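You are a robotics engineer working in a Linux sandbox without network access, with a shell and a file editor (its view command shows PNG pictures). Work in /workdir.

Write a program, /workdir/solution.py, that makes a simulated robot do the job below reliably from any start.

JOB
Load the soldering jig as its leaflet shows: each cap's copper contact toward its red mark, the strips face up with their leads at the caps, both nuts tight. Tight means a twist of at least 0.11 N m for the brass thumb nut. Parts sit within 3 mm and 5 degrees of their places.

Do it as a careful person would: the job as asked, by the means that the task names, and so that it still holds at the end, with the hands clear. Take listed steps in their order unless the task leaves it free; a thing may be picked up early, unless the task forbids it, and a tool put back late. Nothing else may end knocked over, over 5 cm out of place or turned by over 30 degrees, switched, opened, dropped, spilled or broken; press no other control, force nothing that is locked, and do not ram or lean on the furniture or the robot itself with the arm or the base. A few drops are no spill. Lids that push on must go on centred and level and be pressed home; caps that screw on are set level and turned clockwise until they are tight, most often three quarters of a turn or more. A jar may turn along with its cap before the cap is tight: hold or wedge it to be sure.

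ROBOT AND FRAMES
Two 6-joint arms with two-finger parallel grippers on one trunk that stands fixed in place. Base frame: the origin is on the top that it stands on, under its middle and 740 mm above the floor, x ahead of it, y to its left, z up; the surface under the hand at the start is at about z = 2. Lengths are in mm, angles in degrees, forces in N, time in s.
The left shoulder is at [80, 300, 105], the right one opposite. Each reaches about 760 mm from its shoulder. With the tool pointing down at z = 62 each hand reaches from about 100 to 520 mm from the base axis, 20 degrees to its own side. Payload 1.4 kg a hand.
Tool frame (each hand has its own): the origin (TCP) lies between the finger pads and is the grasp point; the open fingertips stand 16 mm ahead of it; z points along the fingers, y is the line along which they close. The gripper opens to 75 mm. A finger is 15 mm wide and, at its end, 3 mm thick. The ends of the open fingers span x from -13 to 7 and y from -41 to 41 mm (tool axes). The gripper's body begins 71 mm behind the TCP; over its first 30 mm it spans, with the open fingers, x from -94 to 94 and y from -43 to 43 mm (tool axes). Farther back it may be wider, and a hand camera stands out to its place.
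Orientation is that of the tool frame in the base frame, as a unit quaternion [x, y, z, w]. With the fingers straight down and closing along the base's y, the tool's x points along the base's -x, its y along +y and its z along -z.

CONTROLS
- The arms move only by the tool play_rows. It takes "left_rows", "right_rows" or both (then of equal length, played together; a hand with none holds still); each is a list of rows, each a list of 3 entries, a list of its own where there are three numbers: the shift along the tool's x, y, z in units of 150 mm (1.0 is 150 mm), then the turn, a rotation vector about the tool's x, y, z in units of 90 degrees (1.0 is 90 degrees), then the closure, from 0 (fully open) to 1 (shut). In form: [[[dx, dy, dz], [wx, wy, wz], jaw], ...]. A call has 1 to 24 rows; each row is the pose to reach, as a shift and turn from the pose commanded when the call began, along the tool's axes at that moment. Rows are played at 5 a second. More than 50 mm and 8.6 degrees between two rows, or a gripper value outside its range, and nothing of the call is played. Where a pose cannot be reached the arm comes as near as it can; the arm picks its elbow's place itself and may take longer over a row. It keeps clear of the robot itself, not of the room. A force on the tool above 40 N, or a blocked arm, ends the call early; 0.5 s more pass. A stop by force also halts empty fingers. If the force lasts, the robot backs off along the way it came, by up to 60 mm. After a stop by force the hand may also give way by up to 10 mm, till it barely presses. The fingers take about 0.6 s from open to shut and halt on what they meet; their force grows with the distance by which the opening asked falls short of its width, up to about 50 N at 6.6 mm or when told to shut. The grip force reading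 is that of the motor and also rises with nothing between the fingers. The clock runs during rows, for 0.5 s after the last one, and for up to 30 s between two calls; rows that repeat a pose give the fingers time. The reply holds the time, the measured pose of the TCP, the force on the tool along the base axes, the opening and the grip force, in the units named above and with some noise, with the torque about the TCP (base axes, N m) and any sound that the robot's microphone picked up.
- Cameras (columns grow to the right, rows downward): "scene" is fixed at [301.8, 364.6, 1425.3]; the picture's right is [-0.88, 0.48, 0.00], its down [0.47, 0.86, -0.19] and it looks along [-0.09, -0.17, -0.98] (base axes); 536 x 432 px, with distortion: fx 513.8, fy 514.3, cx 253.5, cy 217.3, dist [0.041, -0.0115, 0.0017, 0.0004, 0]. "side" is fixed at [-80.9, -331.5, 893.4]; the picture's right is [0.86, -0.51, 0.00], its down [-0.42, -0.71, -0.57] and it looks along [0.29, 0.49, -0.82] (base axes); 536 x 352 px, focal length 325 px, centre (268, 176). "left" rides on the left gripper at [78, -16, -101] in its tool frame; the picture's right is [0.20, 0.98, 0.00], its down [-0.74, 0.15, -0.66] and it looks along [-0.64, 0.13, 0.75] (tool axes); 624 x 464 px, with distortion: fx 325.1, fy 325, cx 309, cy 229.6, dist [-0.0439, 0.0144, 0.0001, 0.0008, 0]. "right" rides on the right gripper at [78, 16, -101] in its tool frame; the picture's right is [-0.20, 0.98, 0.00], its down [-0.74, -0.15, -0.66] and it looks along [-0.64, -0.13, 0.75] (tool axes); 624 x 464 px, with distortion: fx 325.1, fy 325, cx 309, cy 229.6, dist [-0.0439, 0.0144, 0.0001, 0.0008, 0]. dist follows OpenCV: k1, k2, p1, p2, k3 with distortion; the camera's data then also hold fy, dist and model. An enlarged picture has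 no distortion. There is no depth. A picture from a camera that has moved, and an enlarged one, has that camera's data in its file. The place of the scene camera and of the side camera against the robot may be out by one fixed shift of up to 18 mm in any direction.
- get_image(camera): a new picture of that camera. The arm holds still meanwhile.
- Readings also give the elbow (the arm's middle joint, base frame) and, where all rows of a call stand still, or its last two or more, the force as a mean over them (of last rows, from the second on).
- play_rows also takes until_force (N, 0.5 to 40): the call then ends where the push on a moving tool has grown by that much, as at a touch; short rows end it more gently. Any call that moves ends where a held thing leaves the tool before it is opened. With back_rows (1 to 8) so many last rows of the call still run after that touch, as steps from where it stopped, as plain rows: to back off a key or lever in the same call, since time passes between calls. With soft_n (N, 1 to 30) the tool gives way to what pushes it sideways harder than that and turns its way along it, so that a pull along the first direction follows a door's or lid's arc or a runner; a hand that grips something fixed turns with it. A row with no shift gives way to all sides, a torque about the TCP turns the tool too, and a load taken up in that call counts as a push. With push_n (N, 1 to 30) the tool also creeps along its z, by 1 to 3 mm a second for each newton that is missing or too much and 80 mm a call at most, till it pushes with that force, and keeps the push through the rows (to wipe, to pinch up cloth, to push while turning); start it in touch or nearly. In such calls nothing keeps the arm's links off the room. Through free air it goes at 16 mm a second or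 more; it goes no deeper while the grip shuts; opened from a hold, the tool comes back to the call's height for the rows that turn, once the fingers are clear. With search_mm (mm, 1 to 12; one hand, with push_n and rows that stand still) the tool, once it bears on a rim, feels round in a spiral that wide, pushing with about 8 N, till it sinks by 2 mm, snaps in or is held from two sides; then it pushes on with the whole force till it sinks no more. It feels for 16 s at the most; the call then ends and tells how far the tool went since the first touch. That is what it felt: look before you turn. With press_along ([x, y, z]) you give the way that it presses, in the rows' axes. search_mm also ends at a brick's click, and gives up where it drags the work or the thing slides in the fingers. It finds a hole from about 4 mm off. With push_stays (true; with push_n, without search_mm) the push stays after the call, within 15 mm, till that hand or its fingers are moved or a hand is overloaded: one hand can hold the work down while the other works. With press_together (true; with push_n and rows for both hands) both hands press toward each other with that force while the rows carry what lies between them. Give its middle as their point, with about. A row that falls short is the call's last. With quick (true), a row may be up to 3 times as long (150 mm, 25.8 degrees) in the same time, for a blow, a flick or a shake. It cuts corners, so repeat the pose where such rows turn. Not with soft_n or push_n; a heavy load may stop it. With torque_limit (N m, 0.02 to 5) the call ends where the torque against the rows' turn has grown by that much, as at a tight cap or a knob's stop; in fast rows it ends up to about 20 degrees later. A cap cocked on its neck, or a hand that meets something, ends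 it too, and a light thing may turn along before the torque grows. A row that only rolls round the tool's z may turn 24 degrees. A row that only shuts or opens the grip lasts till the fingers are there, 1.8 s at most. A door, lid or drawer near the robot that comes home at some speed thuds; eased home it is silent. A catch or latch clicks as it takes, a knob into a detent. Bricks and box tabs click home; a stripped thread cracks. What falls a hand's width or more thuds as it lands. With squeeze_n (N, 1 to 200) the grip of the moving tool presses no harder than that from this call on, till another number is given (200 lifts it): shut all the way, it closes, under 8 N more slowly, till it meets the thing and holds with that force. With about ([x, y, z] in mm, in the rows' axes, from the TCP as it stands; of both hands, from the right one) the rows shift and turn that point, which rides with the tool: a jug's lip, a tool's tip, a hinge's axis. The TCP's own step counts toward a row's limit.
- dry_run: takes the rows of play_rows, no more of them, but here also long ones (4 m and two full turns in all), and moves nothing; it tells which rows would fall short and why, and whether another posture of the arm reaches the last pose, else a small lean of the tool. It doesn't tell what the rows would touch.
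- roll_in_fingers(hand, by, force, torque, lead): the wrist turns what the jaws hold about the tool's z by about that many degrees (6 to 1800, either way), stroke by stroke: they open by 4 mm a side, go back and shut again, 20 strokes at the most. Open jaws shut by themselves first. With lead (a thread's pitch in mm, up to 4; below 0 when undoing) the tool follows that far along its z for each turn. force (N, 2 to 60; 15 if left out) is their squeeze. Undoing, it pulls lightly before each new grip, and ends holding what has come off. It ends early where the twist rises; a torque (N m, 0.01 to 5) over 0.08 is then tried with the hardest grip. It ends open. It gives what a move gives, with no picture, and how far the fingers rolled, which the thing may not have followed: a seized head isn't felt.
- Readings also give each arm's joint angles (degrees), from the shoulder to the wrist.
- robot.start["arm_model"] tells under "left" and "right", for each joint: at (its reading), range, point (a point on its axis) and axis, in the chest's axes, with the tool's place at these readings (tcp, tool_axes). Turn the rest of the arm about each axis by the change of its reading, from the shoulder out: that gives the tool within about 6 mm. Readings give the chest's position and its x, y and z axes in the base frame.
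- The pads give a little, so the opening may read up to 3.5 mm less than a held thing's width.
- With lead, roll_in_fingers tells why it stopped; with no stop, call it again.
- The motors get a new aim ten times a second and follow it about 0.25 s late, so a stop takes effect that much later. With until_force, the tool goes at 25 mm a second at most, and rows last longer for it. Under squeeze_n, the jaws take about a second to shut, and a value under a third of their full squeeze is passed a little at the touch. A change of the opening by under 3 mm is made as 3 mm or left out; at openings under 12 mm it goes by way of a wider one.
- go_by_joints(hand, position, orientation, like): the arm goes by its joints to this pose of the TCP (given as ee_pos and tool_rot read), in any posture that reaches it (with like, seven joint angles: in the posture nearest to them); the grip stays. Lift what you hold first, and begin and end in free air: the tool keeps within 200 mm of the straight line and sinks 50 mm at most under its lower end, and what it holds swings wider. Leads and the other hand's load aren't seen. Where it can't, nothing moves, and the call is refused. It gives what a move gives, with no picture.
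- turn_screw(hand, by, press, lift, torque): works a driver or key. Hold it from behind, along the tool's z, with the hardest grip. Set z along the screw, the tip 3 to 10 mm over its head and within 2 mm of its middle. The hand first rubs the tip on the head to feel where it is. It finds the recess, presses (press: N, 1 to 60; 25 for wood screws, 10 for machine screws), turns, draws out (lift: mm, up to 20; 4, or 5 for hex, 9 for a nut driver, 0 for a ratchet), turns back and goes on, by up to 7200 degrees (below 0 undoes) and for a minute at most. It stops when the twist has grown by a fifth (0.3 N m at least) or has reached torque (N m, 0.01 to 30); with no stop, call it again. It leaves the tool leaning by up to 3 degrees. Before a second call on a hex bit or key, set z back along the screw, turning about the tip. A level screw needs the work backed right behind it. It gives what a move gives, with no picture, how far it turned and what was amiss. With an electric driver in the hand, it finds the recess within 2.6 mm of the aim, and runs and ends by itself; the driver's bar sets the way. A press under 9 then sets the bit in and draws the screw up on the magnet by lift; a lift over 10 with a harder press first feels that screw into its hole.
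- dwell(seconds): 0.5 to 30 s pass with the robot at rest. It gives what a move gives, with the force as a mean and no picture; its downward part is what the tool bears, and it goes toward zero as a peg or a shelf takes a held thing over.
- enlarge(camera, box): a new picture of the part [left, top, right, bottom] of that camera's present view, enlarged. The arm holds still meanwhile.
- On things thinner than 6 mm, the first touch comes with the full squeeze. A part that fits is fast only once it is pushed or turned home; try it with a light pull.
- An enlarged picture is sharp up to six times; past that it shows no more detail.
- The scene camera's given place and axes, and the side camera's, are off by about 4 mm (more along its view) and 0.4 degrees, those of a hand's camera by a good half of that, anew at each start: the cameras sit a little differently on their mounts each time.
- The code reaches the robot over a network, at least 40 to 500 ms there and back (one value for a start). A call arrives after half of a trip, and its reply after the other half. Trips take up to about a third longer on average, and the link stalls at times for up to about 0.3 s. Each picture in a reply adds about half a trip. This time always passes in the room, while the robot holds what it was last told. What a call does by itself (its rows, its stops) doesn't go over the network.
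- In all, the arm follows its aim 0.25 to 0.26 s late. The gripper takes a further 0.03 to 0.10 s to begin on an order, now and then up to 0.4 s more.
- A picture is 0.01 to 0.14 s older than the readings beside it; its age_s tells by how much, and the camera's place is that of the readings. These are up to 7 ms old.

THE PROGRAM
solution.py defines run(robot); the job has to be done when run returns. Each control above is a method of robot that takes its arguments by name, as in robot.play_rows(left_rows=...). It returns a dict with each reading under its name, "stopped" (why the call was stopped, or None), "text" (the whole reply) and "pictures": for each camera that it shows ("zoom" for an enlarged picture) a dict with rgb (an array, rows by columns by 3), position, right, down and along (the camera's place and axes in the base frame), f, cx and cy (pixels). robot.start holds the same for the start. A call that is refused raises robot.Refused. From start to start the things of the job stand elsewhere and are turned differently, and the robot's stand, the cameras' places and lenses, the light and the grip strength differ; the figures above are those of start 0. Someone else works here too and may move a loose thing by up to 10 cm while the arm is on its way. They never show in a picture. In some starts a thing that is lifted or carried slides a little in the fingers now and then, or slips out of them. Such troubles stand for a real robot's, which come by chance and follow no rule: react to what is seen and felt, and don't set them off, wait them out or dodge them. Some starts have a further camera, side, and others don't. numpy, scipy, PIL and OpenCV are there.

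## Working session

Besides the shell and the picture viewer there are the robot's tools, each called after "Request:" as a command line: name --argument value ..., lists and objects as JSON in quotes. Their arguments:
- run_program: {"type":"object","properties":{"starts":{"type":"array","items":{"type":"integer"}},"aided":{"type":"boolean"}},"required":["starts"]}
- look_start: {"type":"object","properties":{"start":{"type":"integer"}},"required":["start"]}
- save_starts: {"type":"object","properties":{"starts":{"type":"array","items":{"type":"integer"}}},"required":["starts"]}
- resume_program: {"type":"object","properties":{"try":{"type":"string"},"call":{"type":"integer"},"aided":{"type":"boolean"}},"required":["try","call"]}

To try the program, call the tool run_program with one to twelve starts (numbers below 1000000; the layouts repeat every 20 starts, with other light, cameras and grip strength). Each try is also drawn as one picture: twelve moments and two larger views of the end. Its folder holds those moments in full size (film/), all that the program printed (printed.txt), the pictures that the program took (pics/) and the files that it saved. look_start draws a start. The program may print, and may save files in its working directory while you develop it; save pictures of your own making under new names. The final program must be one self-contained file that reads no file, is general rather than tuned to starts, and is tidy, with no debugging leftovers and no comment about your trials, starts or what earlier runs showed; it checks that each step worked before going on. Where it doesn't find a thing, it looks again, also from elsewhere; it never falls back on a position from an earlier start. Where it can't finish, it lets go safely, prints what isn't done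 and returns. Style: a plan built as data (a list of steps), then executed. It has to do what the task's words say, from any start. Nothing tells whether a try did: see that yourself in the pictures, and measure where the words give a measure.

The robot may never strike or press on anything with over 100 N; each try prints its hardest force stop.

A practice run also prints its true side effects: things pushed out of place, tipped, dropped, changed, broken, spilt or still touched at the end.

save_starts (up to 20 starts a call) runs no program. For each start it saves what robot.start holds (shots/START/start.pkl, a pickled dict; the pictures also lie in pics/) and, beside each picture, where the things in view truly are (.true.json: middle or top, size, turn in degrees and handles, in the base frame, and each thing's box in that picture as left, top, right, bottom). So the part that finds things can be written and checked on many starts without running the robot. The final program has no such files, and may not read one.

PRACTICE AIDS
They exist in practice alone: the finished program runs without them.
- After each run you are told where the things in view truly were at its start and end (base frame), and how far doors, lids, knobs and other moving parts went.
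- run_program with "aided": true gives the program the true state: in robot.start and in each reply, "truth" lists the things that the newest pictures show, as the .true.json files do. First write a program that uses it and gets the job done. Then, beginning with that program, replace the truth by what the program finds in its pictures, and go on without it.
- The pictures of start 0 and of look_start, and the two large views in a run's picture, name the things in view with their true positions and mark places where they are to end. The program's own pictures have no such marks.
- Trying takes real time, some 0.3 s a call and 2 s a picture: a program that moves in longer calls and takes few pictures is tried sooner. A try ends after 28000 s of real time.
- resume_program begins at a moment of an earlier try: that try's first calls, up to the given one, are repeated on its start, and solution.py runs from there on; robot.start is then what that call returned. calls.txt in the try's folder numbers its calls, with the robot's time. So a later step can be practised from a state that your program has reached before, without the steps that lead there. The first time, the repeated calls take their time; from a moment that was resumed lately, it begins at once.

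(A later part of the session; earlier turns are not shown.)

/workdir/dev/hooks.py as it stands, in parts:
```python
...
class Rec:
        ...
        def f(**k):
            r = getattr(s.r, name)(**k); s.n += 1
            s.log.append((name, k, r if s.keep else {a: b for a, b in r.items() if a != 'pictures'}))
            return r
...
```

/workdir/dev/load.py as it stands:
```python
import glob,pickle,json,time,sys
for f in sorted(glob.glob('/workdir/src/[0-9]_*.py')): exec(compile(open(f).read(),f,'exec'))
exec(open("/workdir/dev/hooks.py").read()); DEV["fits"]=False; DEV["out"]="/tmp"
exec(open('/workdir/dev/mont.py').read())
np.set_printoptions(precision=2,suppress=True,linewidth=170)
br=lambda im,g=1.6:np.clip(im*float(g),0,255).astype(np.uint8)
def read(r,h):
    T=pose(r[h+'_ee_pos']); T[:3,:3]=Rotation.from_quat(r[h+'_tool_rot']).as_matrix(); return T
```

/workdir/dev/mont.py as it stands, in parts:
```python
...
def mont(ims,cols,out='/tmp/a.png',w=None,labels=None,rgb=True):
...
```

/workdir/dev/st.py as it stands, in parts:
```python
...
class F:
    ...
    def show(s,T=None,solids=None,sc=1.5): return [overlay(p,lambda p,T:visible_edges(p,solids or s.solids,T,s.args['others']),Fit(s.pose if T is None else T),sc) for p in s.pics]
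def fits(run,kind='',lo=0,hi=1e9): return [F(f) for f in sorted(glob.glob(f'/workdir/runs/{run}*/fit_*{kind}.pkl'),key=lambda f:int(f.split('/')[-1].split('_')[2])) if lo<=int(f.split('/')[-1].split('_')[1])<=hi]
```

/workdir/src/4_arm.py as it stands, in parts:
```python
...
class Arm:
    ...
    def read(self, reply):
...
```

```bash
cd /workdir && export OPENBLAS_NUM_THREADS=1; for s in 1 3; do echo == $s; awk '/# lay the pressure/{f=1} /# put the nuts/{f=0} f' runs/026_start$s/notes.txt | grep -v "route\|settle\|down " | sed -e 's/  */ /g' | cut -c1-170; done; python3 - <<'E'
exec(open('dev/st.py').read())
fs=fits('026_start1','BAR',440,520)
print([(f.n,round(f.share,2)) for f in fs])
ims=[i for f in (fs[1],fs[2],fs[3]) for i in f.show(sc=1.2)]
mont(ims,2,w=750)
E
```

```text
== 1
[442 618] # lay the pressure bar on its studs
[442 618] move pressure bar 0 right 1.91 [ 395.8 -182.15 1.98] 14 0.0 True
[446 623] looked pressure bar [ 3.93 -1.24 -2.39] [ 0.02 -0.59 -0.09] 1.0 218
[449 624] looked pressure bar [ 6.27 -0.84 -3.21] [-0.08 0.63 0.03] 0.89 331
[452 627] at grasp [ 0.33 -0.23 -0.55] [0.13 0.14 0.12] [0.33 0.41 3.71]
[453 629] gripped 13.4 43.5 [ 0.45 -0.77 -0.75] [0.01 0.14 0.12]
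[457 635] jig seen [ 0.91 -0.49 -0.7 ] [ 0.08 0.32 -0.02] 0.84 427
[458 636] held [ 0.1 -0.28 -4.29] [-0.74 -0.2 0.14] 0.75 113
[465 646] blocked [ 0.27 1.8 29.63] [1.19 1.76 5.89] [([309.0, -18.0, 65.0], 90.0, 1, [58.0, 72.0])]
[470 654] jig seen [-0.21 1.37 0.56] [ 0.08 -0.31 0.29] 0.85 372
[471 654] held [ 2.92 0.07 -0.57] [0.33 0.1 0.1 ] 0.79 117
[476 662] blocked [ 0.24 -0.13 31.19] [2.65 4.65 2.89] [([309.0, -18.0, 65.0], 90.0, 1, [58.0, 72.0])]
[482 671] jig seen [-0.61 0.78 -0.3 ] [-0.02 -0.03 -0.23] 0.82 372
[483 671] held [ 2.99 0.05 -0.57] [ 0.16 -0.06 -0.06] 0.83 123
[488 679] blocked [ 0.29 0.59 30.89] [2.24 2.64 5.14] [([310.0, -15.0, 65.0], 90.0, 0, [58.0, 72.0])]
[496 689] jig seen [ 0.67 -1.26 0.49] [ 0.06 -0. 0.16] 0.86 416
[497 690] held [ 1.28 -0. -0.25] [0.33 0.9 0.18] 0.82 121
[508 704] jig seen [0.33 0.27 0.3 ] [-0.16 0.29 -0.23] 0.88 429
[509 705] held [ 3.16 0.12 -0.95] [ 0.12 0.23 -0.14] 0.85 123
[509 705] engaged [ 0.61 -0.13 24.38] [-0.17 -0.35 0.08] [ 0.43 0.55 -0.06] [([309.0, -11.0, 57.0], 90.0, 0, [50.0, 64.0])]
[514 712] landed [0.92 0.39 1.13] [1.52 2.82 6.49] [([309.0, -10.0, 34.0], 90.0, 1, [27.0, 41.0])]
[516 716] == checkpoint 516 pressure bar
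[519 720] inspected pressure bar 0 [-0.07 0.13] [ 0.04 -0.4 -0.01] 0.05 0.88
[519 720] == checkpoint 519 lay the pressure bar on its studs
== 3
[439 639] # lay the pressure bar on its studs
[439 640] move pressure bar 0 left 2.32 [356.31 -50.62 2.35] 14 -0.26 True
[443 645] looked pressure bar [ 0.24 1.77 -0.43] [0.17 0.08 0.26] 0.99 215
[446 647] looked pressure bar [-0.45 -0.15 0.88] [ 0.21 -0. 0.03] 0.89 257
[451 653] at grasp [-0.45 0.11 -0.12] [-0.05 0. -0. ] [-0.3 0.47 1.65]
[452 654] gripped 13.5 44.4 [-0.82 -0.24 0.4 ] [ 0.16 0. -0.14]
[456 661] jig seen [0.21 0.85 1.09] [-0.13 0.28 0.02] 0.91 393
[457 661] held [-1.42 -0.01 2.26] [-0.35 0.8 0.37] 0.95 181
[468 677] jig seen [-0.13 -0.25 -0.89] [ 0.19 -0.19 -0. ] 0.89 424
[469 677] held [ 0.43 0.07 -0.45] [ 0.07 -0.32 -0.17] 0.95 181
[469 677] engaged [ 0.46 0.08 22.46] [ 0.25 0.2 -0.06] [ 1.09 -0.24 0.09] [([308.0, 141.0, 57.0], -90.0, 0, [49.0, 65.0])]
[474 686] landed [ 0.21 1.28 -0.87] [ 1.73 -0.18 6.84] [([308.0, 140.0, 33.0], -90.0, 0, [26.0, 40.0])]
[476 690] == checkpoint 476 pressure bar
[479 694] inspected pressure bar 0 [-0.02 -0.16] [ 0.98 -0.2 0.01] -0.04 0.97
[479 694] == checkpoint 479 lay the pressure bar on its studs
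[(446, 1.0), (449, 0.89), (458, 0.75), (471, 0.79), (483, 0.83), (497, 0.82), (509, 0.85), (519, 0.88)]
```

View /tmp/a.png

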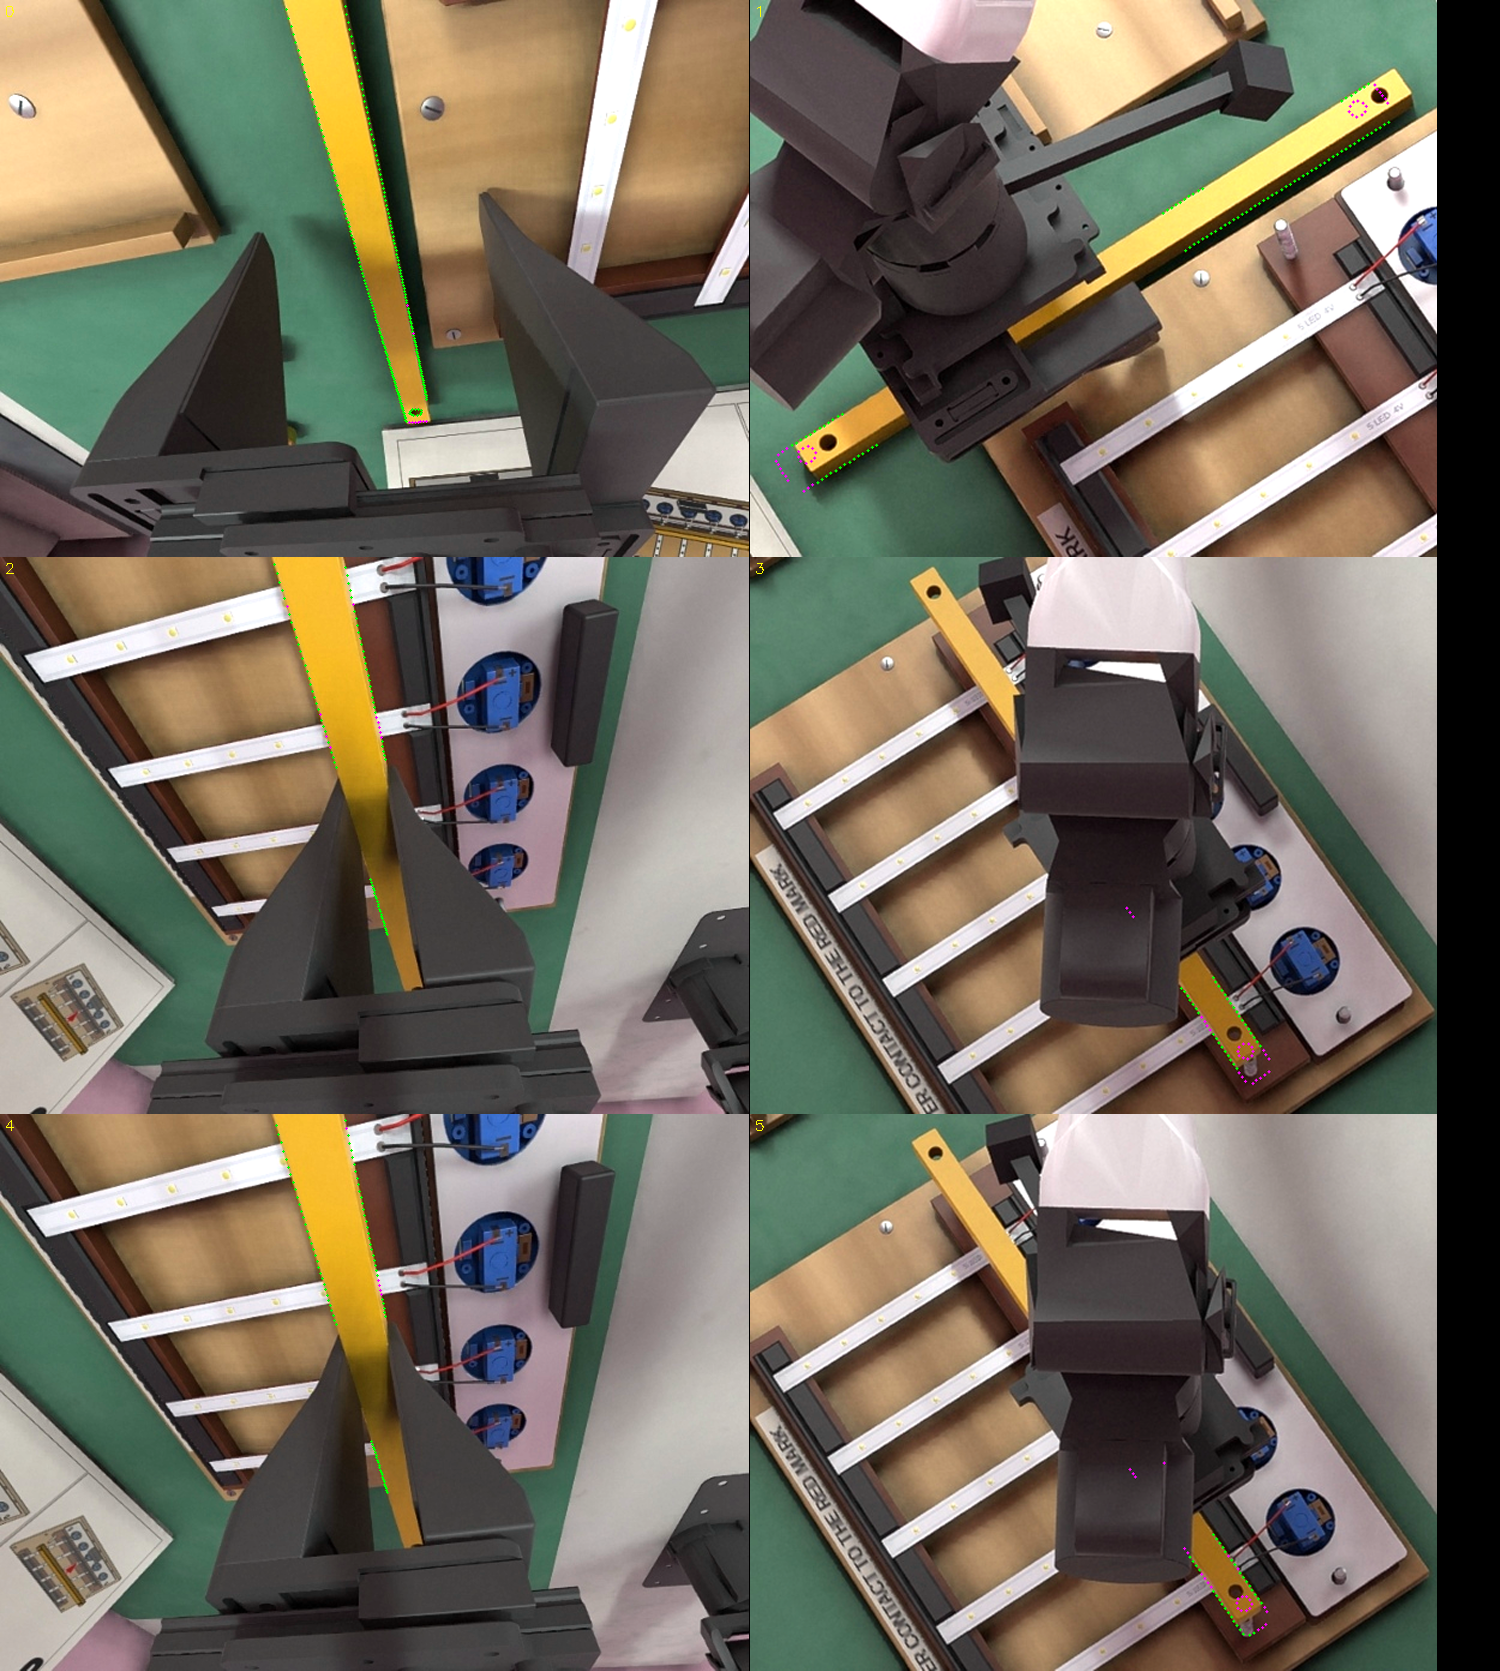

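```bash
cd /workdir && for s in 1 3; do echo == $s; awk '/# put the nuts/{f=1} f' runs/026_start$s/notes.txt | grep -v "route\|settle\|down \|checkpoint\|looked" | sed -e 's/  */ /g' | cut -c1-330; done
```

```text
== 1
[519 720] # put the nuts on the studs
[519 721] move nut 0 right 2.85 [ 557.88 -273.56 1.98] 25.4 0.0 True
[531 733] at grasp [ 0.89 -1.23 0.76] [ 0.55 0.02 -0.08] [ 2.12 -0.22 2.39]
[532 735] gripped 24.4 24.1 [0.09 1.14 0.64] [-0.24 -0.08 0.08]
[537 747] jig seen [ 0.5 -1.06 -0.73] [-0.37 0.2 -0.27] 0.85 241
[538 747] held [-1.14 -0.11 -0.26] [-0.11 0.41 0. ] 0.8 48
[547 760] jig seen [0.08 0.3 0.64] [ 0.34 0.2 -0.08] 0.89 240
[548 761] held [-0.25 0.02 0.16] [ 0. 0.67 -0. ] 0.68 42
[548 761] engaged [0.55 0.1 3.47] [ 0.05 0.97 -0.07] [3.32 4.88 0.7 ] [([308.0, 125.0, 56.0], -132.0, 1, [49.0, 63.0])]
[555 773] landed None [2.59 3.46 5.47] [([309.0, 125.0, 53.0], -132.0, 0, [46.0, 59.0])]
[557 775] move nut 1 right 0.42 [ 473.49 -254.21 1.98] 25.4 0.0 True
[566 784] at grasp [ 0.01 -0.83 0.44] [0.21 0.03 0.02] [-0.59 0.28 1.34]
[567 785] gripped 24.4 24.7 [-0.36 -1.05 0.63] [0.21 0.04 0.02]
[571 792] jig seen [ 1.07 -0.69 -0.1 ] [ 0.13 -0.08 -0.12] 0.87 293
[572 793] held [-1.28 -0.07 0.54] [-0.11 0.4 -0. ] 0.91 60
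[581 807] jig seen [-0.33 0.62 0.03] [-0.05 0.02 0.09] 0.82 283
[582 808] held [-0.02 -0.14 0.24] [-0.13 0.86 0.01] 0.83 57
[582 808] engaged [0.65 0.35 4.1 ] [0.01 1.27 0.2 ] [-0.33 -0.12 0.99] [([309.0, -144.0, 58.0], -78.0, 0, [51.0, 65.0])]
[586 813] landed [-0.06 0.29 -0.38] [2.83 1.08 6.35] [([309.0, -145.0, 53.0], -77.0, 0, [46.0, 59.0])]
[590 819] inspected nut 0 [-0.08 0.5 ] [ 0.24 0.1 -0. ] 0.0 0.71
[591 819] inspected nut 1 [-0.03 0.62] [ 0.1 0.1 -0. ] 0.0 0.56
[595 824] jig seen [ 0.05 -0.17 -0.94] [-0.14 0.16 -0.11] 0.86 309
[598 859] rolled {'stopped': 'the grip shut on nothing', 'fingers rolled': 500.0, 'strokes': 4} [ 2.18 0.04 11.04] 44.81 [([309.0, 125.0, 51.0], 90.0, 0, [45.0, 58.0])]
[601 884] rolled {'stopped': 'the grip shut on nothing', 'fingers rolled': 320.0, 'strokes': 3} [-0.42 -2.94 11.05] 43.92 [([309.0, 125.0, 51.0], 135.0, 0, [44.0, 57.0])]
[604 911] rolled {'stopped': 'the grip shut on nothing', 'fingers rolled': 320.0, 'strokes': 3} [ 0.82 -1.06 11.26] 43.03 [([309.0, 125.0, 50.0], 179.0, 0, [43.0, 56.0])]
[607 916] # tighten the right nut
[613 925] jig seen [ 0.26 -0.08 -0.1 ] [ 0.08 -0.12 0.06] 0.91 319
[618 961] rolled {'fingers rolled': 540.0, 'strokes': 4} [0.49 2.62 0.89] 44.7 [([309.0, -145.0, 51.0], 114.0, 0, [45.0, 58.0])]
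[623 995] rolled {'fingers rolled': 540.0, 'strokes': 4} [1.67 2.89 0.65] 43.2 [([309.0, -145.0, 50.0], -64.0, 0, [43.0, 56.0])]
[626 1026] rolled {'fingers rolled': 540.0, 'strokes': 4} [-0.05 2.51 2.06] 41.7 [([309.0, -145.0, 48.0], 117.0, 0, [42.0, 55.0])]
[629 1056] rolled {'fingers rolled': 540.0, 'strokes': 4} [-0.07 2.23 0.41] 40.6 [([309.0, -145.0, 47.0], -57.0, 0, [40.0, 53.0])]
[632 1086] rolled {'stopped': 'the twist at the wrist rose to the torque asked for', 'fingers rolled': 75.0, 'strokes': 3} [-0.37 0.78 -2.75] 40.6 [([309.0, -145.0, 47.0], -130.0, 0, [40.0, 53.0])]
[636 1105] tried False None 24.4 0.16 -16.27 [([309.0, -145.0, 47.0], -147.0, 0, [40.0, 53.0])]
[638 1121] rolled {'stopped': 'the twist at the wrist rose to the torque asked for', 'fingers rolled': 27.0, 'strokes': 2} [-1.21 -0.77 -0.06] 40.6 [([309.0, -145.0, 47.0], -149.0, 0, [40.0, 53.0])]
[642 1128] STOPPED right stopped in row 7 (right hand): the torque grew by the amount asked; the commanded pose is now the measured one []
[642 1128] tried True stopped in row 7 (right hand): the torque grew by the amount asked; the commanded pose is now the measured one 24.9 0.02 -3.38 [([309.0, -145.0, 47.0], -152.0, 0, [40.0, 53.0])]
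[644 1130] # tighten the left nut
[651 1138] jig seen [ 0.45 -0.08 -0.56] [-0.1 0.1 -0.06] 0.88 315
[656 1188] rolled {'stopped': 'the grip shut on nothing', 'fingers rolled': 500.0, 'strokes': 4} [ 0.37 1.71 11.59] 41.64 [([309.0, 125.0, 48.0], 65.0, 0, [42.0, 55.0])]
[661 1217] rolled {'stopped': 'the grip shut on nothing', 'fingers rolled': 140.0, 'strokes': 2} [ 1.08 -0.48 14.9 ] 41.26 [([309.0, 125.0, 48.0], 20.0, 0, [42.0, 55.0])]
[666 1285] rolled {'stopped': 'the twist at the wrist rose to the torque asked for', 'fingers rolled': 167.0, 'strokes': 4} [-2.08 -0.69 1.03] 40.79 [([309.0, 125.0, 48.0], -144.0, 0, [41.0, 54.0])]
[672 1315] STOPPED left stopped in row 17 (left hand): the torque grew by the amount asked; the commanded pose is now the measured one []
[672 1315] tried True stopped in row 17 (left hand): the torque grew by the amount asked; the commanded pose is now the measured one 24.6 0.1 -10.67 [([309.0, 125.0, 48.0], -153.0, 0, [41.0, 54.0])]
[674 1317] # check the right nut
[681 1325] jig seen [ 0.41 0.73 -0.45] [-0.08 -0.34 -0.05] 0.94 413
[687 1334] STOPPED right stopped in row 4 (right hand): the torque grew by the amount asked; the commanded pose is now the measured one []
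[687 1334] tried True stopped in row 4 (right hand): the torque grew by the amount asked; the commanded pose is now the measured one 24.9 0.06 -0.66 [([309.0, -145.0, 47.0], -152.0, 0, [40.0, 53.0])]
[689 1336] # draw the hands back
[692 1340] ALL DONE
== 3
[479 694] # put the nuts on the studs
[479 704] move nut 0 right 7.21 [ 427.71 -155.25 1.99] 25.4 0.0 False
[489 718] at grasp [-0.47 0.42 0.89] [-0. -0.17 -0. ] [0.71 0.05 0.87]
[490 719] gripped 25.0 26.1 [-1. -0.06 0.91] [-0.11 -0.19 0.24]
[502 738] move nut 0 left 0.4 [348.93 -52.98 2. ] 25.4 0.0 True
[514 752] at grasp [ 0.3 -0.81 -0.71] [ 0.08 -0.04 0.05] [-0.61 0.04 1.35]
[515 754] gripped 24.4 21.6 [ 0.66 -0.31 0.29] [0.17 0.27 0.05]
[519 761] jig seen [-0.08 -0.53 -1.11] [-0.23 -0.23 -0.02] 0.83 288
[520 761] held [0.31 0.21 0.71] [ 0.14 1.72 -0.02] 0.92 61
[530 776] jig seen [0.03 0.9 0.53] [-0. 0. 0.05] 0.86 284
[531 776] held [ 0.13 -0. -0.15] [-0.06 0.1 0. ] 0.88 61
[531 776] engaged [-0.05 -0.19 3.66] [ 0.06 -0.03 -0.18] [0.14 0.36 0.77] [([309.0, 274.0, 58.0], 135.0, 1, [51.0, 65.0])]
[537 784] landed [ 0.17 0.85 -0.43] [ 3.15 0.13 10.07] [([309.0, 275.0, 53.0], 134.0, 0, [46.0, 59.0])]
[539 792] move nut 1 right 11.84 [ 539.51 -272.5 2.05] 25.4 0.5 False
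[552 812] at grasp [ 1.45 -1.02 -0.78] [0.35 0.01 0.24] [0.19 0.12 1.38]
[553 814] gripped 24.2 26.6 [ 2.01 -0.08 0.77] [0.01 0.35 0.21]
[565 835] move nut 1 right 0.4 [428.93 -52.86 2. ] 25.4 0.0 True
[577 849] at grasp [-0.1 -0.57 -0.99] [ 0.12 -0.11 0.05] [-1. -0.49 0.87]
[578 850] gripped 25.0 26.2 [-0.56 -0.05 -0.6 ] [ 0.03 -0.03 -0.11]
[582 856] jig seen [-0.6 0.92 -0.08] [-0.02 -0.45 -0.03] 0.92 433
[583 857] held [-1.88 0.15 0.97] [0.1 2.67 0.01] 0.71 47
[592 870] jig seen [-0.05 0.14 0.1 ] [-0.05 -0.09 -0.05] 0.91 424
[593 870] held [ 0.1 -0.24 -0.01] [0.01 0.2 0.03] 0.69 47
[593 870] engaged [-0.47 -0.47 3.57] [ 0.11 0.42 -0.07] [-1.07 -1.09 0.66] [([310.0, 5.0, 58.0], 125.0, 3, [51.0, 65.0])]
[599 878] landed [-0.13 -0.4 -0.91] [1.34 3.24 8.28] [([309.0, 5.0, 53.0], 126.0, 0, [46.0, 59.0])]
[604 885] inspected nut 1 [ 0.08 -0.74] [0.08 0.37 0. ] -0.0 0.82
[605 885] inspected nut 0 [ 0.01 -0.22] [-0.57 -0.02 0. ] -0.0 0.9
[608 889] jig seen [-0.39 -0.79 0. ] [-0. -0.13 -0.18] 0.85 327
[611 927] rolled {'fingers rolled': 576.0, 'strokes': 5} [2.19 1.67 0.26] 44.6 [([309.0, 275.0, 51.0], -73.0, 0, [45.0, 58.0])]
[614 962] rolled {'fingers rolled': 576.0, 'strokes': 5} [0.9 1.3 0.95] 43.0 [([309.0, 275.0, 50.0], 80.0, 0, [43.0, 56.0])]
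[617 996] rolled {'fingers rolled': 576.0, 'strokes': 5} [1.09 2.7 0.76] 41.4 [([309.0, 275.0, 48.0], -130.0, 0, [42.0, 55.0])]
[620 999] # tighten the right nut
[625 1007] jig seen [-1.1 1.04 -0.19] [-0.21 -0.19 0.08] 0.89 457
[628 1049] rolled {'fingers rolled': 342.0, 'strokes': 8} [-0.23 -2.1 -2.1 ] 45.25 [([309.0, 5.0, 52.0], 156.0, 0, [46.0, 59.0])]
[634 1088] rolled {'stopped': 'the arm has no room for the strokes', 'fingers rolled': 289.0, 'strokes': 6} [ 0.19 -1.41 -1.49] 44.45 [([309.0, 5.0, 52.0], -10.0, 0, [45.0, 58.0])]
[638 1138] rolled {'fingers rolled': 399.0, 'strokes': 7} [-3.92 1.27 -0.94] 43.34 [([309.0, 5.0, 51.0], -40.0, 0, [44.0, 57.0])]
[642 1189] rolled {'fingers rolled': 430.0, 'strokes': 7} [-10.66 2.32 2.03] 42.14 [([309.0, 5.0, 49.0], -99.0, 0, [43.0, 56.0])]
[646 1236] rolled {'stopped': 'the arm has no room for the strokes', 'fingers rolled': 343.0, 'strokes': 7} [-1.64 1.99 -1.37] 41.19 [([309.0, 5.0, 48.0], -63.0, 0, [42.0, 55.0])]
[652 1292] rolled {'fingers rolled': 415.0, 'strokes': 7} [-4.28 1.65 -0.25] 40.6 [([309.0, 5.0, 48.0], 7.0, 0, [41.0, 54.0])]
[656 1355] rolled {'stopped': 'the arm has no room for the strokes', 'fingers rolled': 286.0, 'strokes': 7} [-5.96 0.79 -2.19] 40.6 [([309.0, 5.0, 47.0], 107.0, 0, [40.0, 53.0])]
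[660 1381] rolled {'stopped': 'the twist at the wrist rose to the torque asked for', 'fingers rolled': 36.0, 'strokes': 2} [-1.28 -1.09 -2.11] 40.6 [([309.0, 5.0, 47.0], 73.0, 0, [40.0, 53.0])]
[664 1391] STOPPED right stopped in row 6 (right hand): the torque grew by the amount asked; the commanded pose is now the measured one []
[664 1391] tried True stopped in row 6 (right hand): the torque grew by the amount asked; the commanded pose is now the measured one 24.2 0.0 -2.23 [([309.0, 5.0, 47.0], 70.0, 0, [40.0, 53.0])]
[666 1393] # tighten the left nut
[672 1400] jig seen [-0.59 -1.05 0.28] [ 0.05 -0.07 -0.18] 0.85 317
[677 1450] rolled {'stopped': 'the twist at the wrist rose to the torque asked for', 'fingers rolled': 304.0, 'strokes': 5} [-1.39 -1.55 -0.8 ] 40.6 [([309.0, 275.0, 47.0], -126.0, 0, [41.0, 54.0])]
[682 1475] STOPPED left stopped in row 16 (left hand): the torque grew by the amount asked; the commanded pose is now the measured one []
[682 1475] tried True stopped in row 16 (left hand): the torque grew by the amount asked; the commanded pose is now the measured one 24.7 -0.01 -10.27 [([309.0, 275.0, 47.0], -136.0, 0, [41.0, 54.0])]
[684 1477] # check the right nut
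[688 1480] jig seen [ 0.16 -0.2 0.07] [ 0.2 -0.01 -0.13] 0.95 263
[694 1489] STOPPED left stopped in row 4 (left hand): the torque grew by the amount asked; the commanded pose is now the measured one []
[694 1489] tried True stopped in row 4 (left hand): the torque grew by the amount asked; the commanded pose is now the measured one 24.7 0.1 -0.6 [([309.0, 5.0, 47.0], 88.0, 0, [40.0, 53.0])]
[696 1491] # draw the hands back
[699 1495] ALL DONE
```

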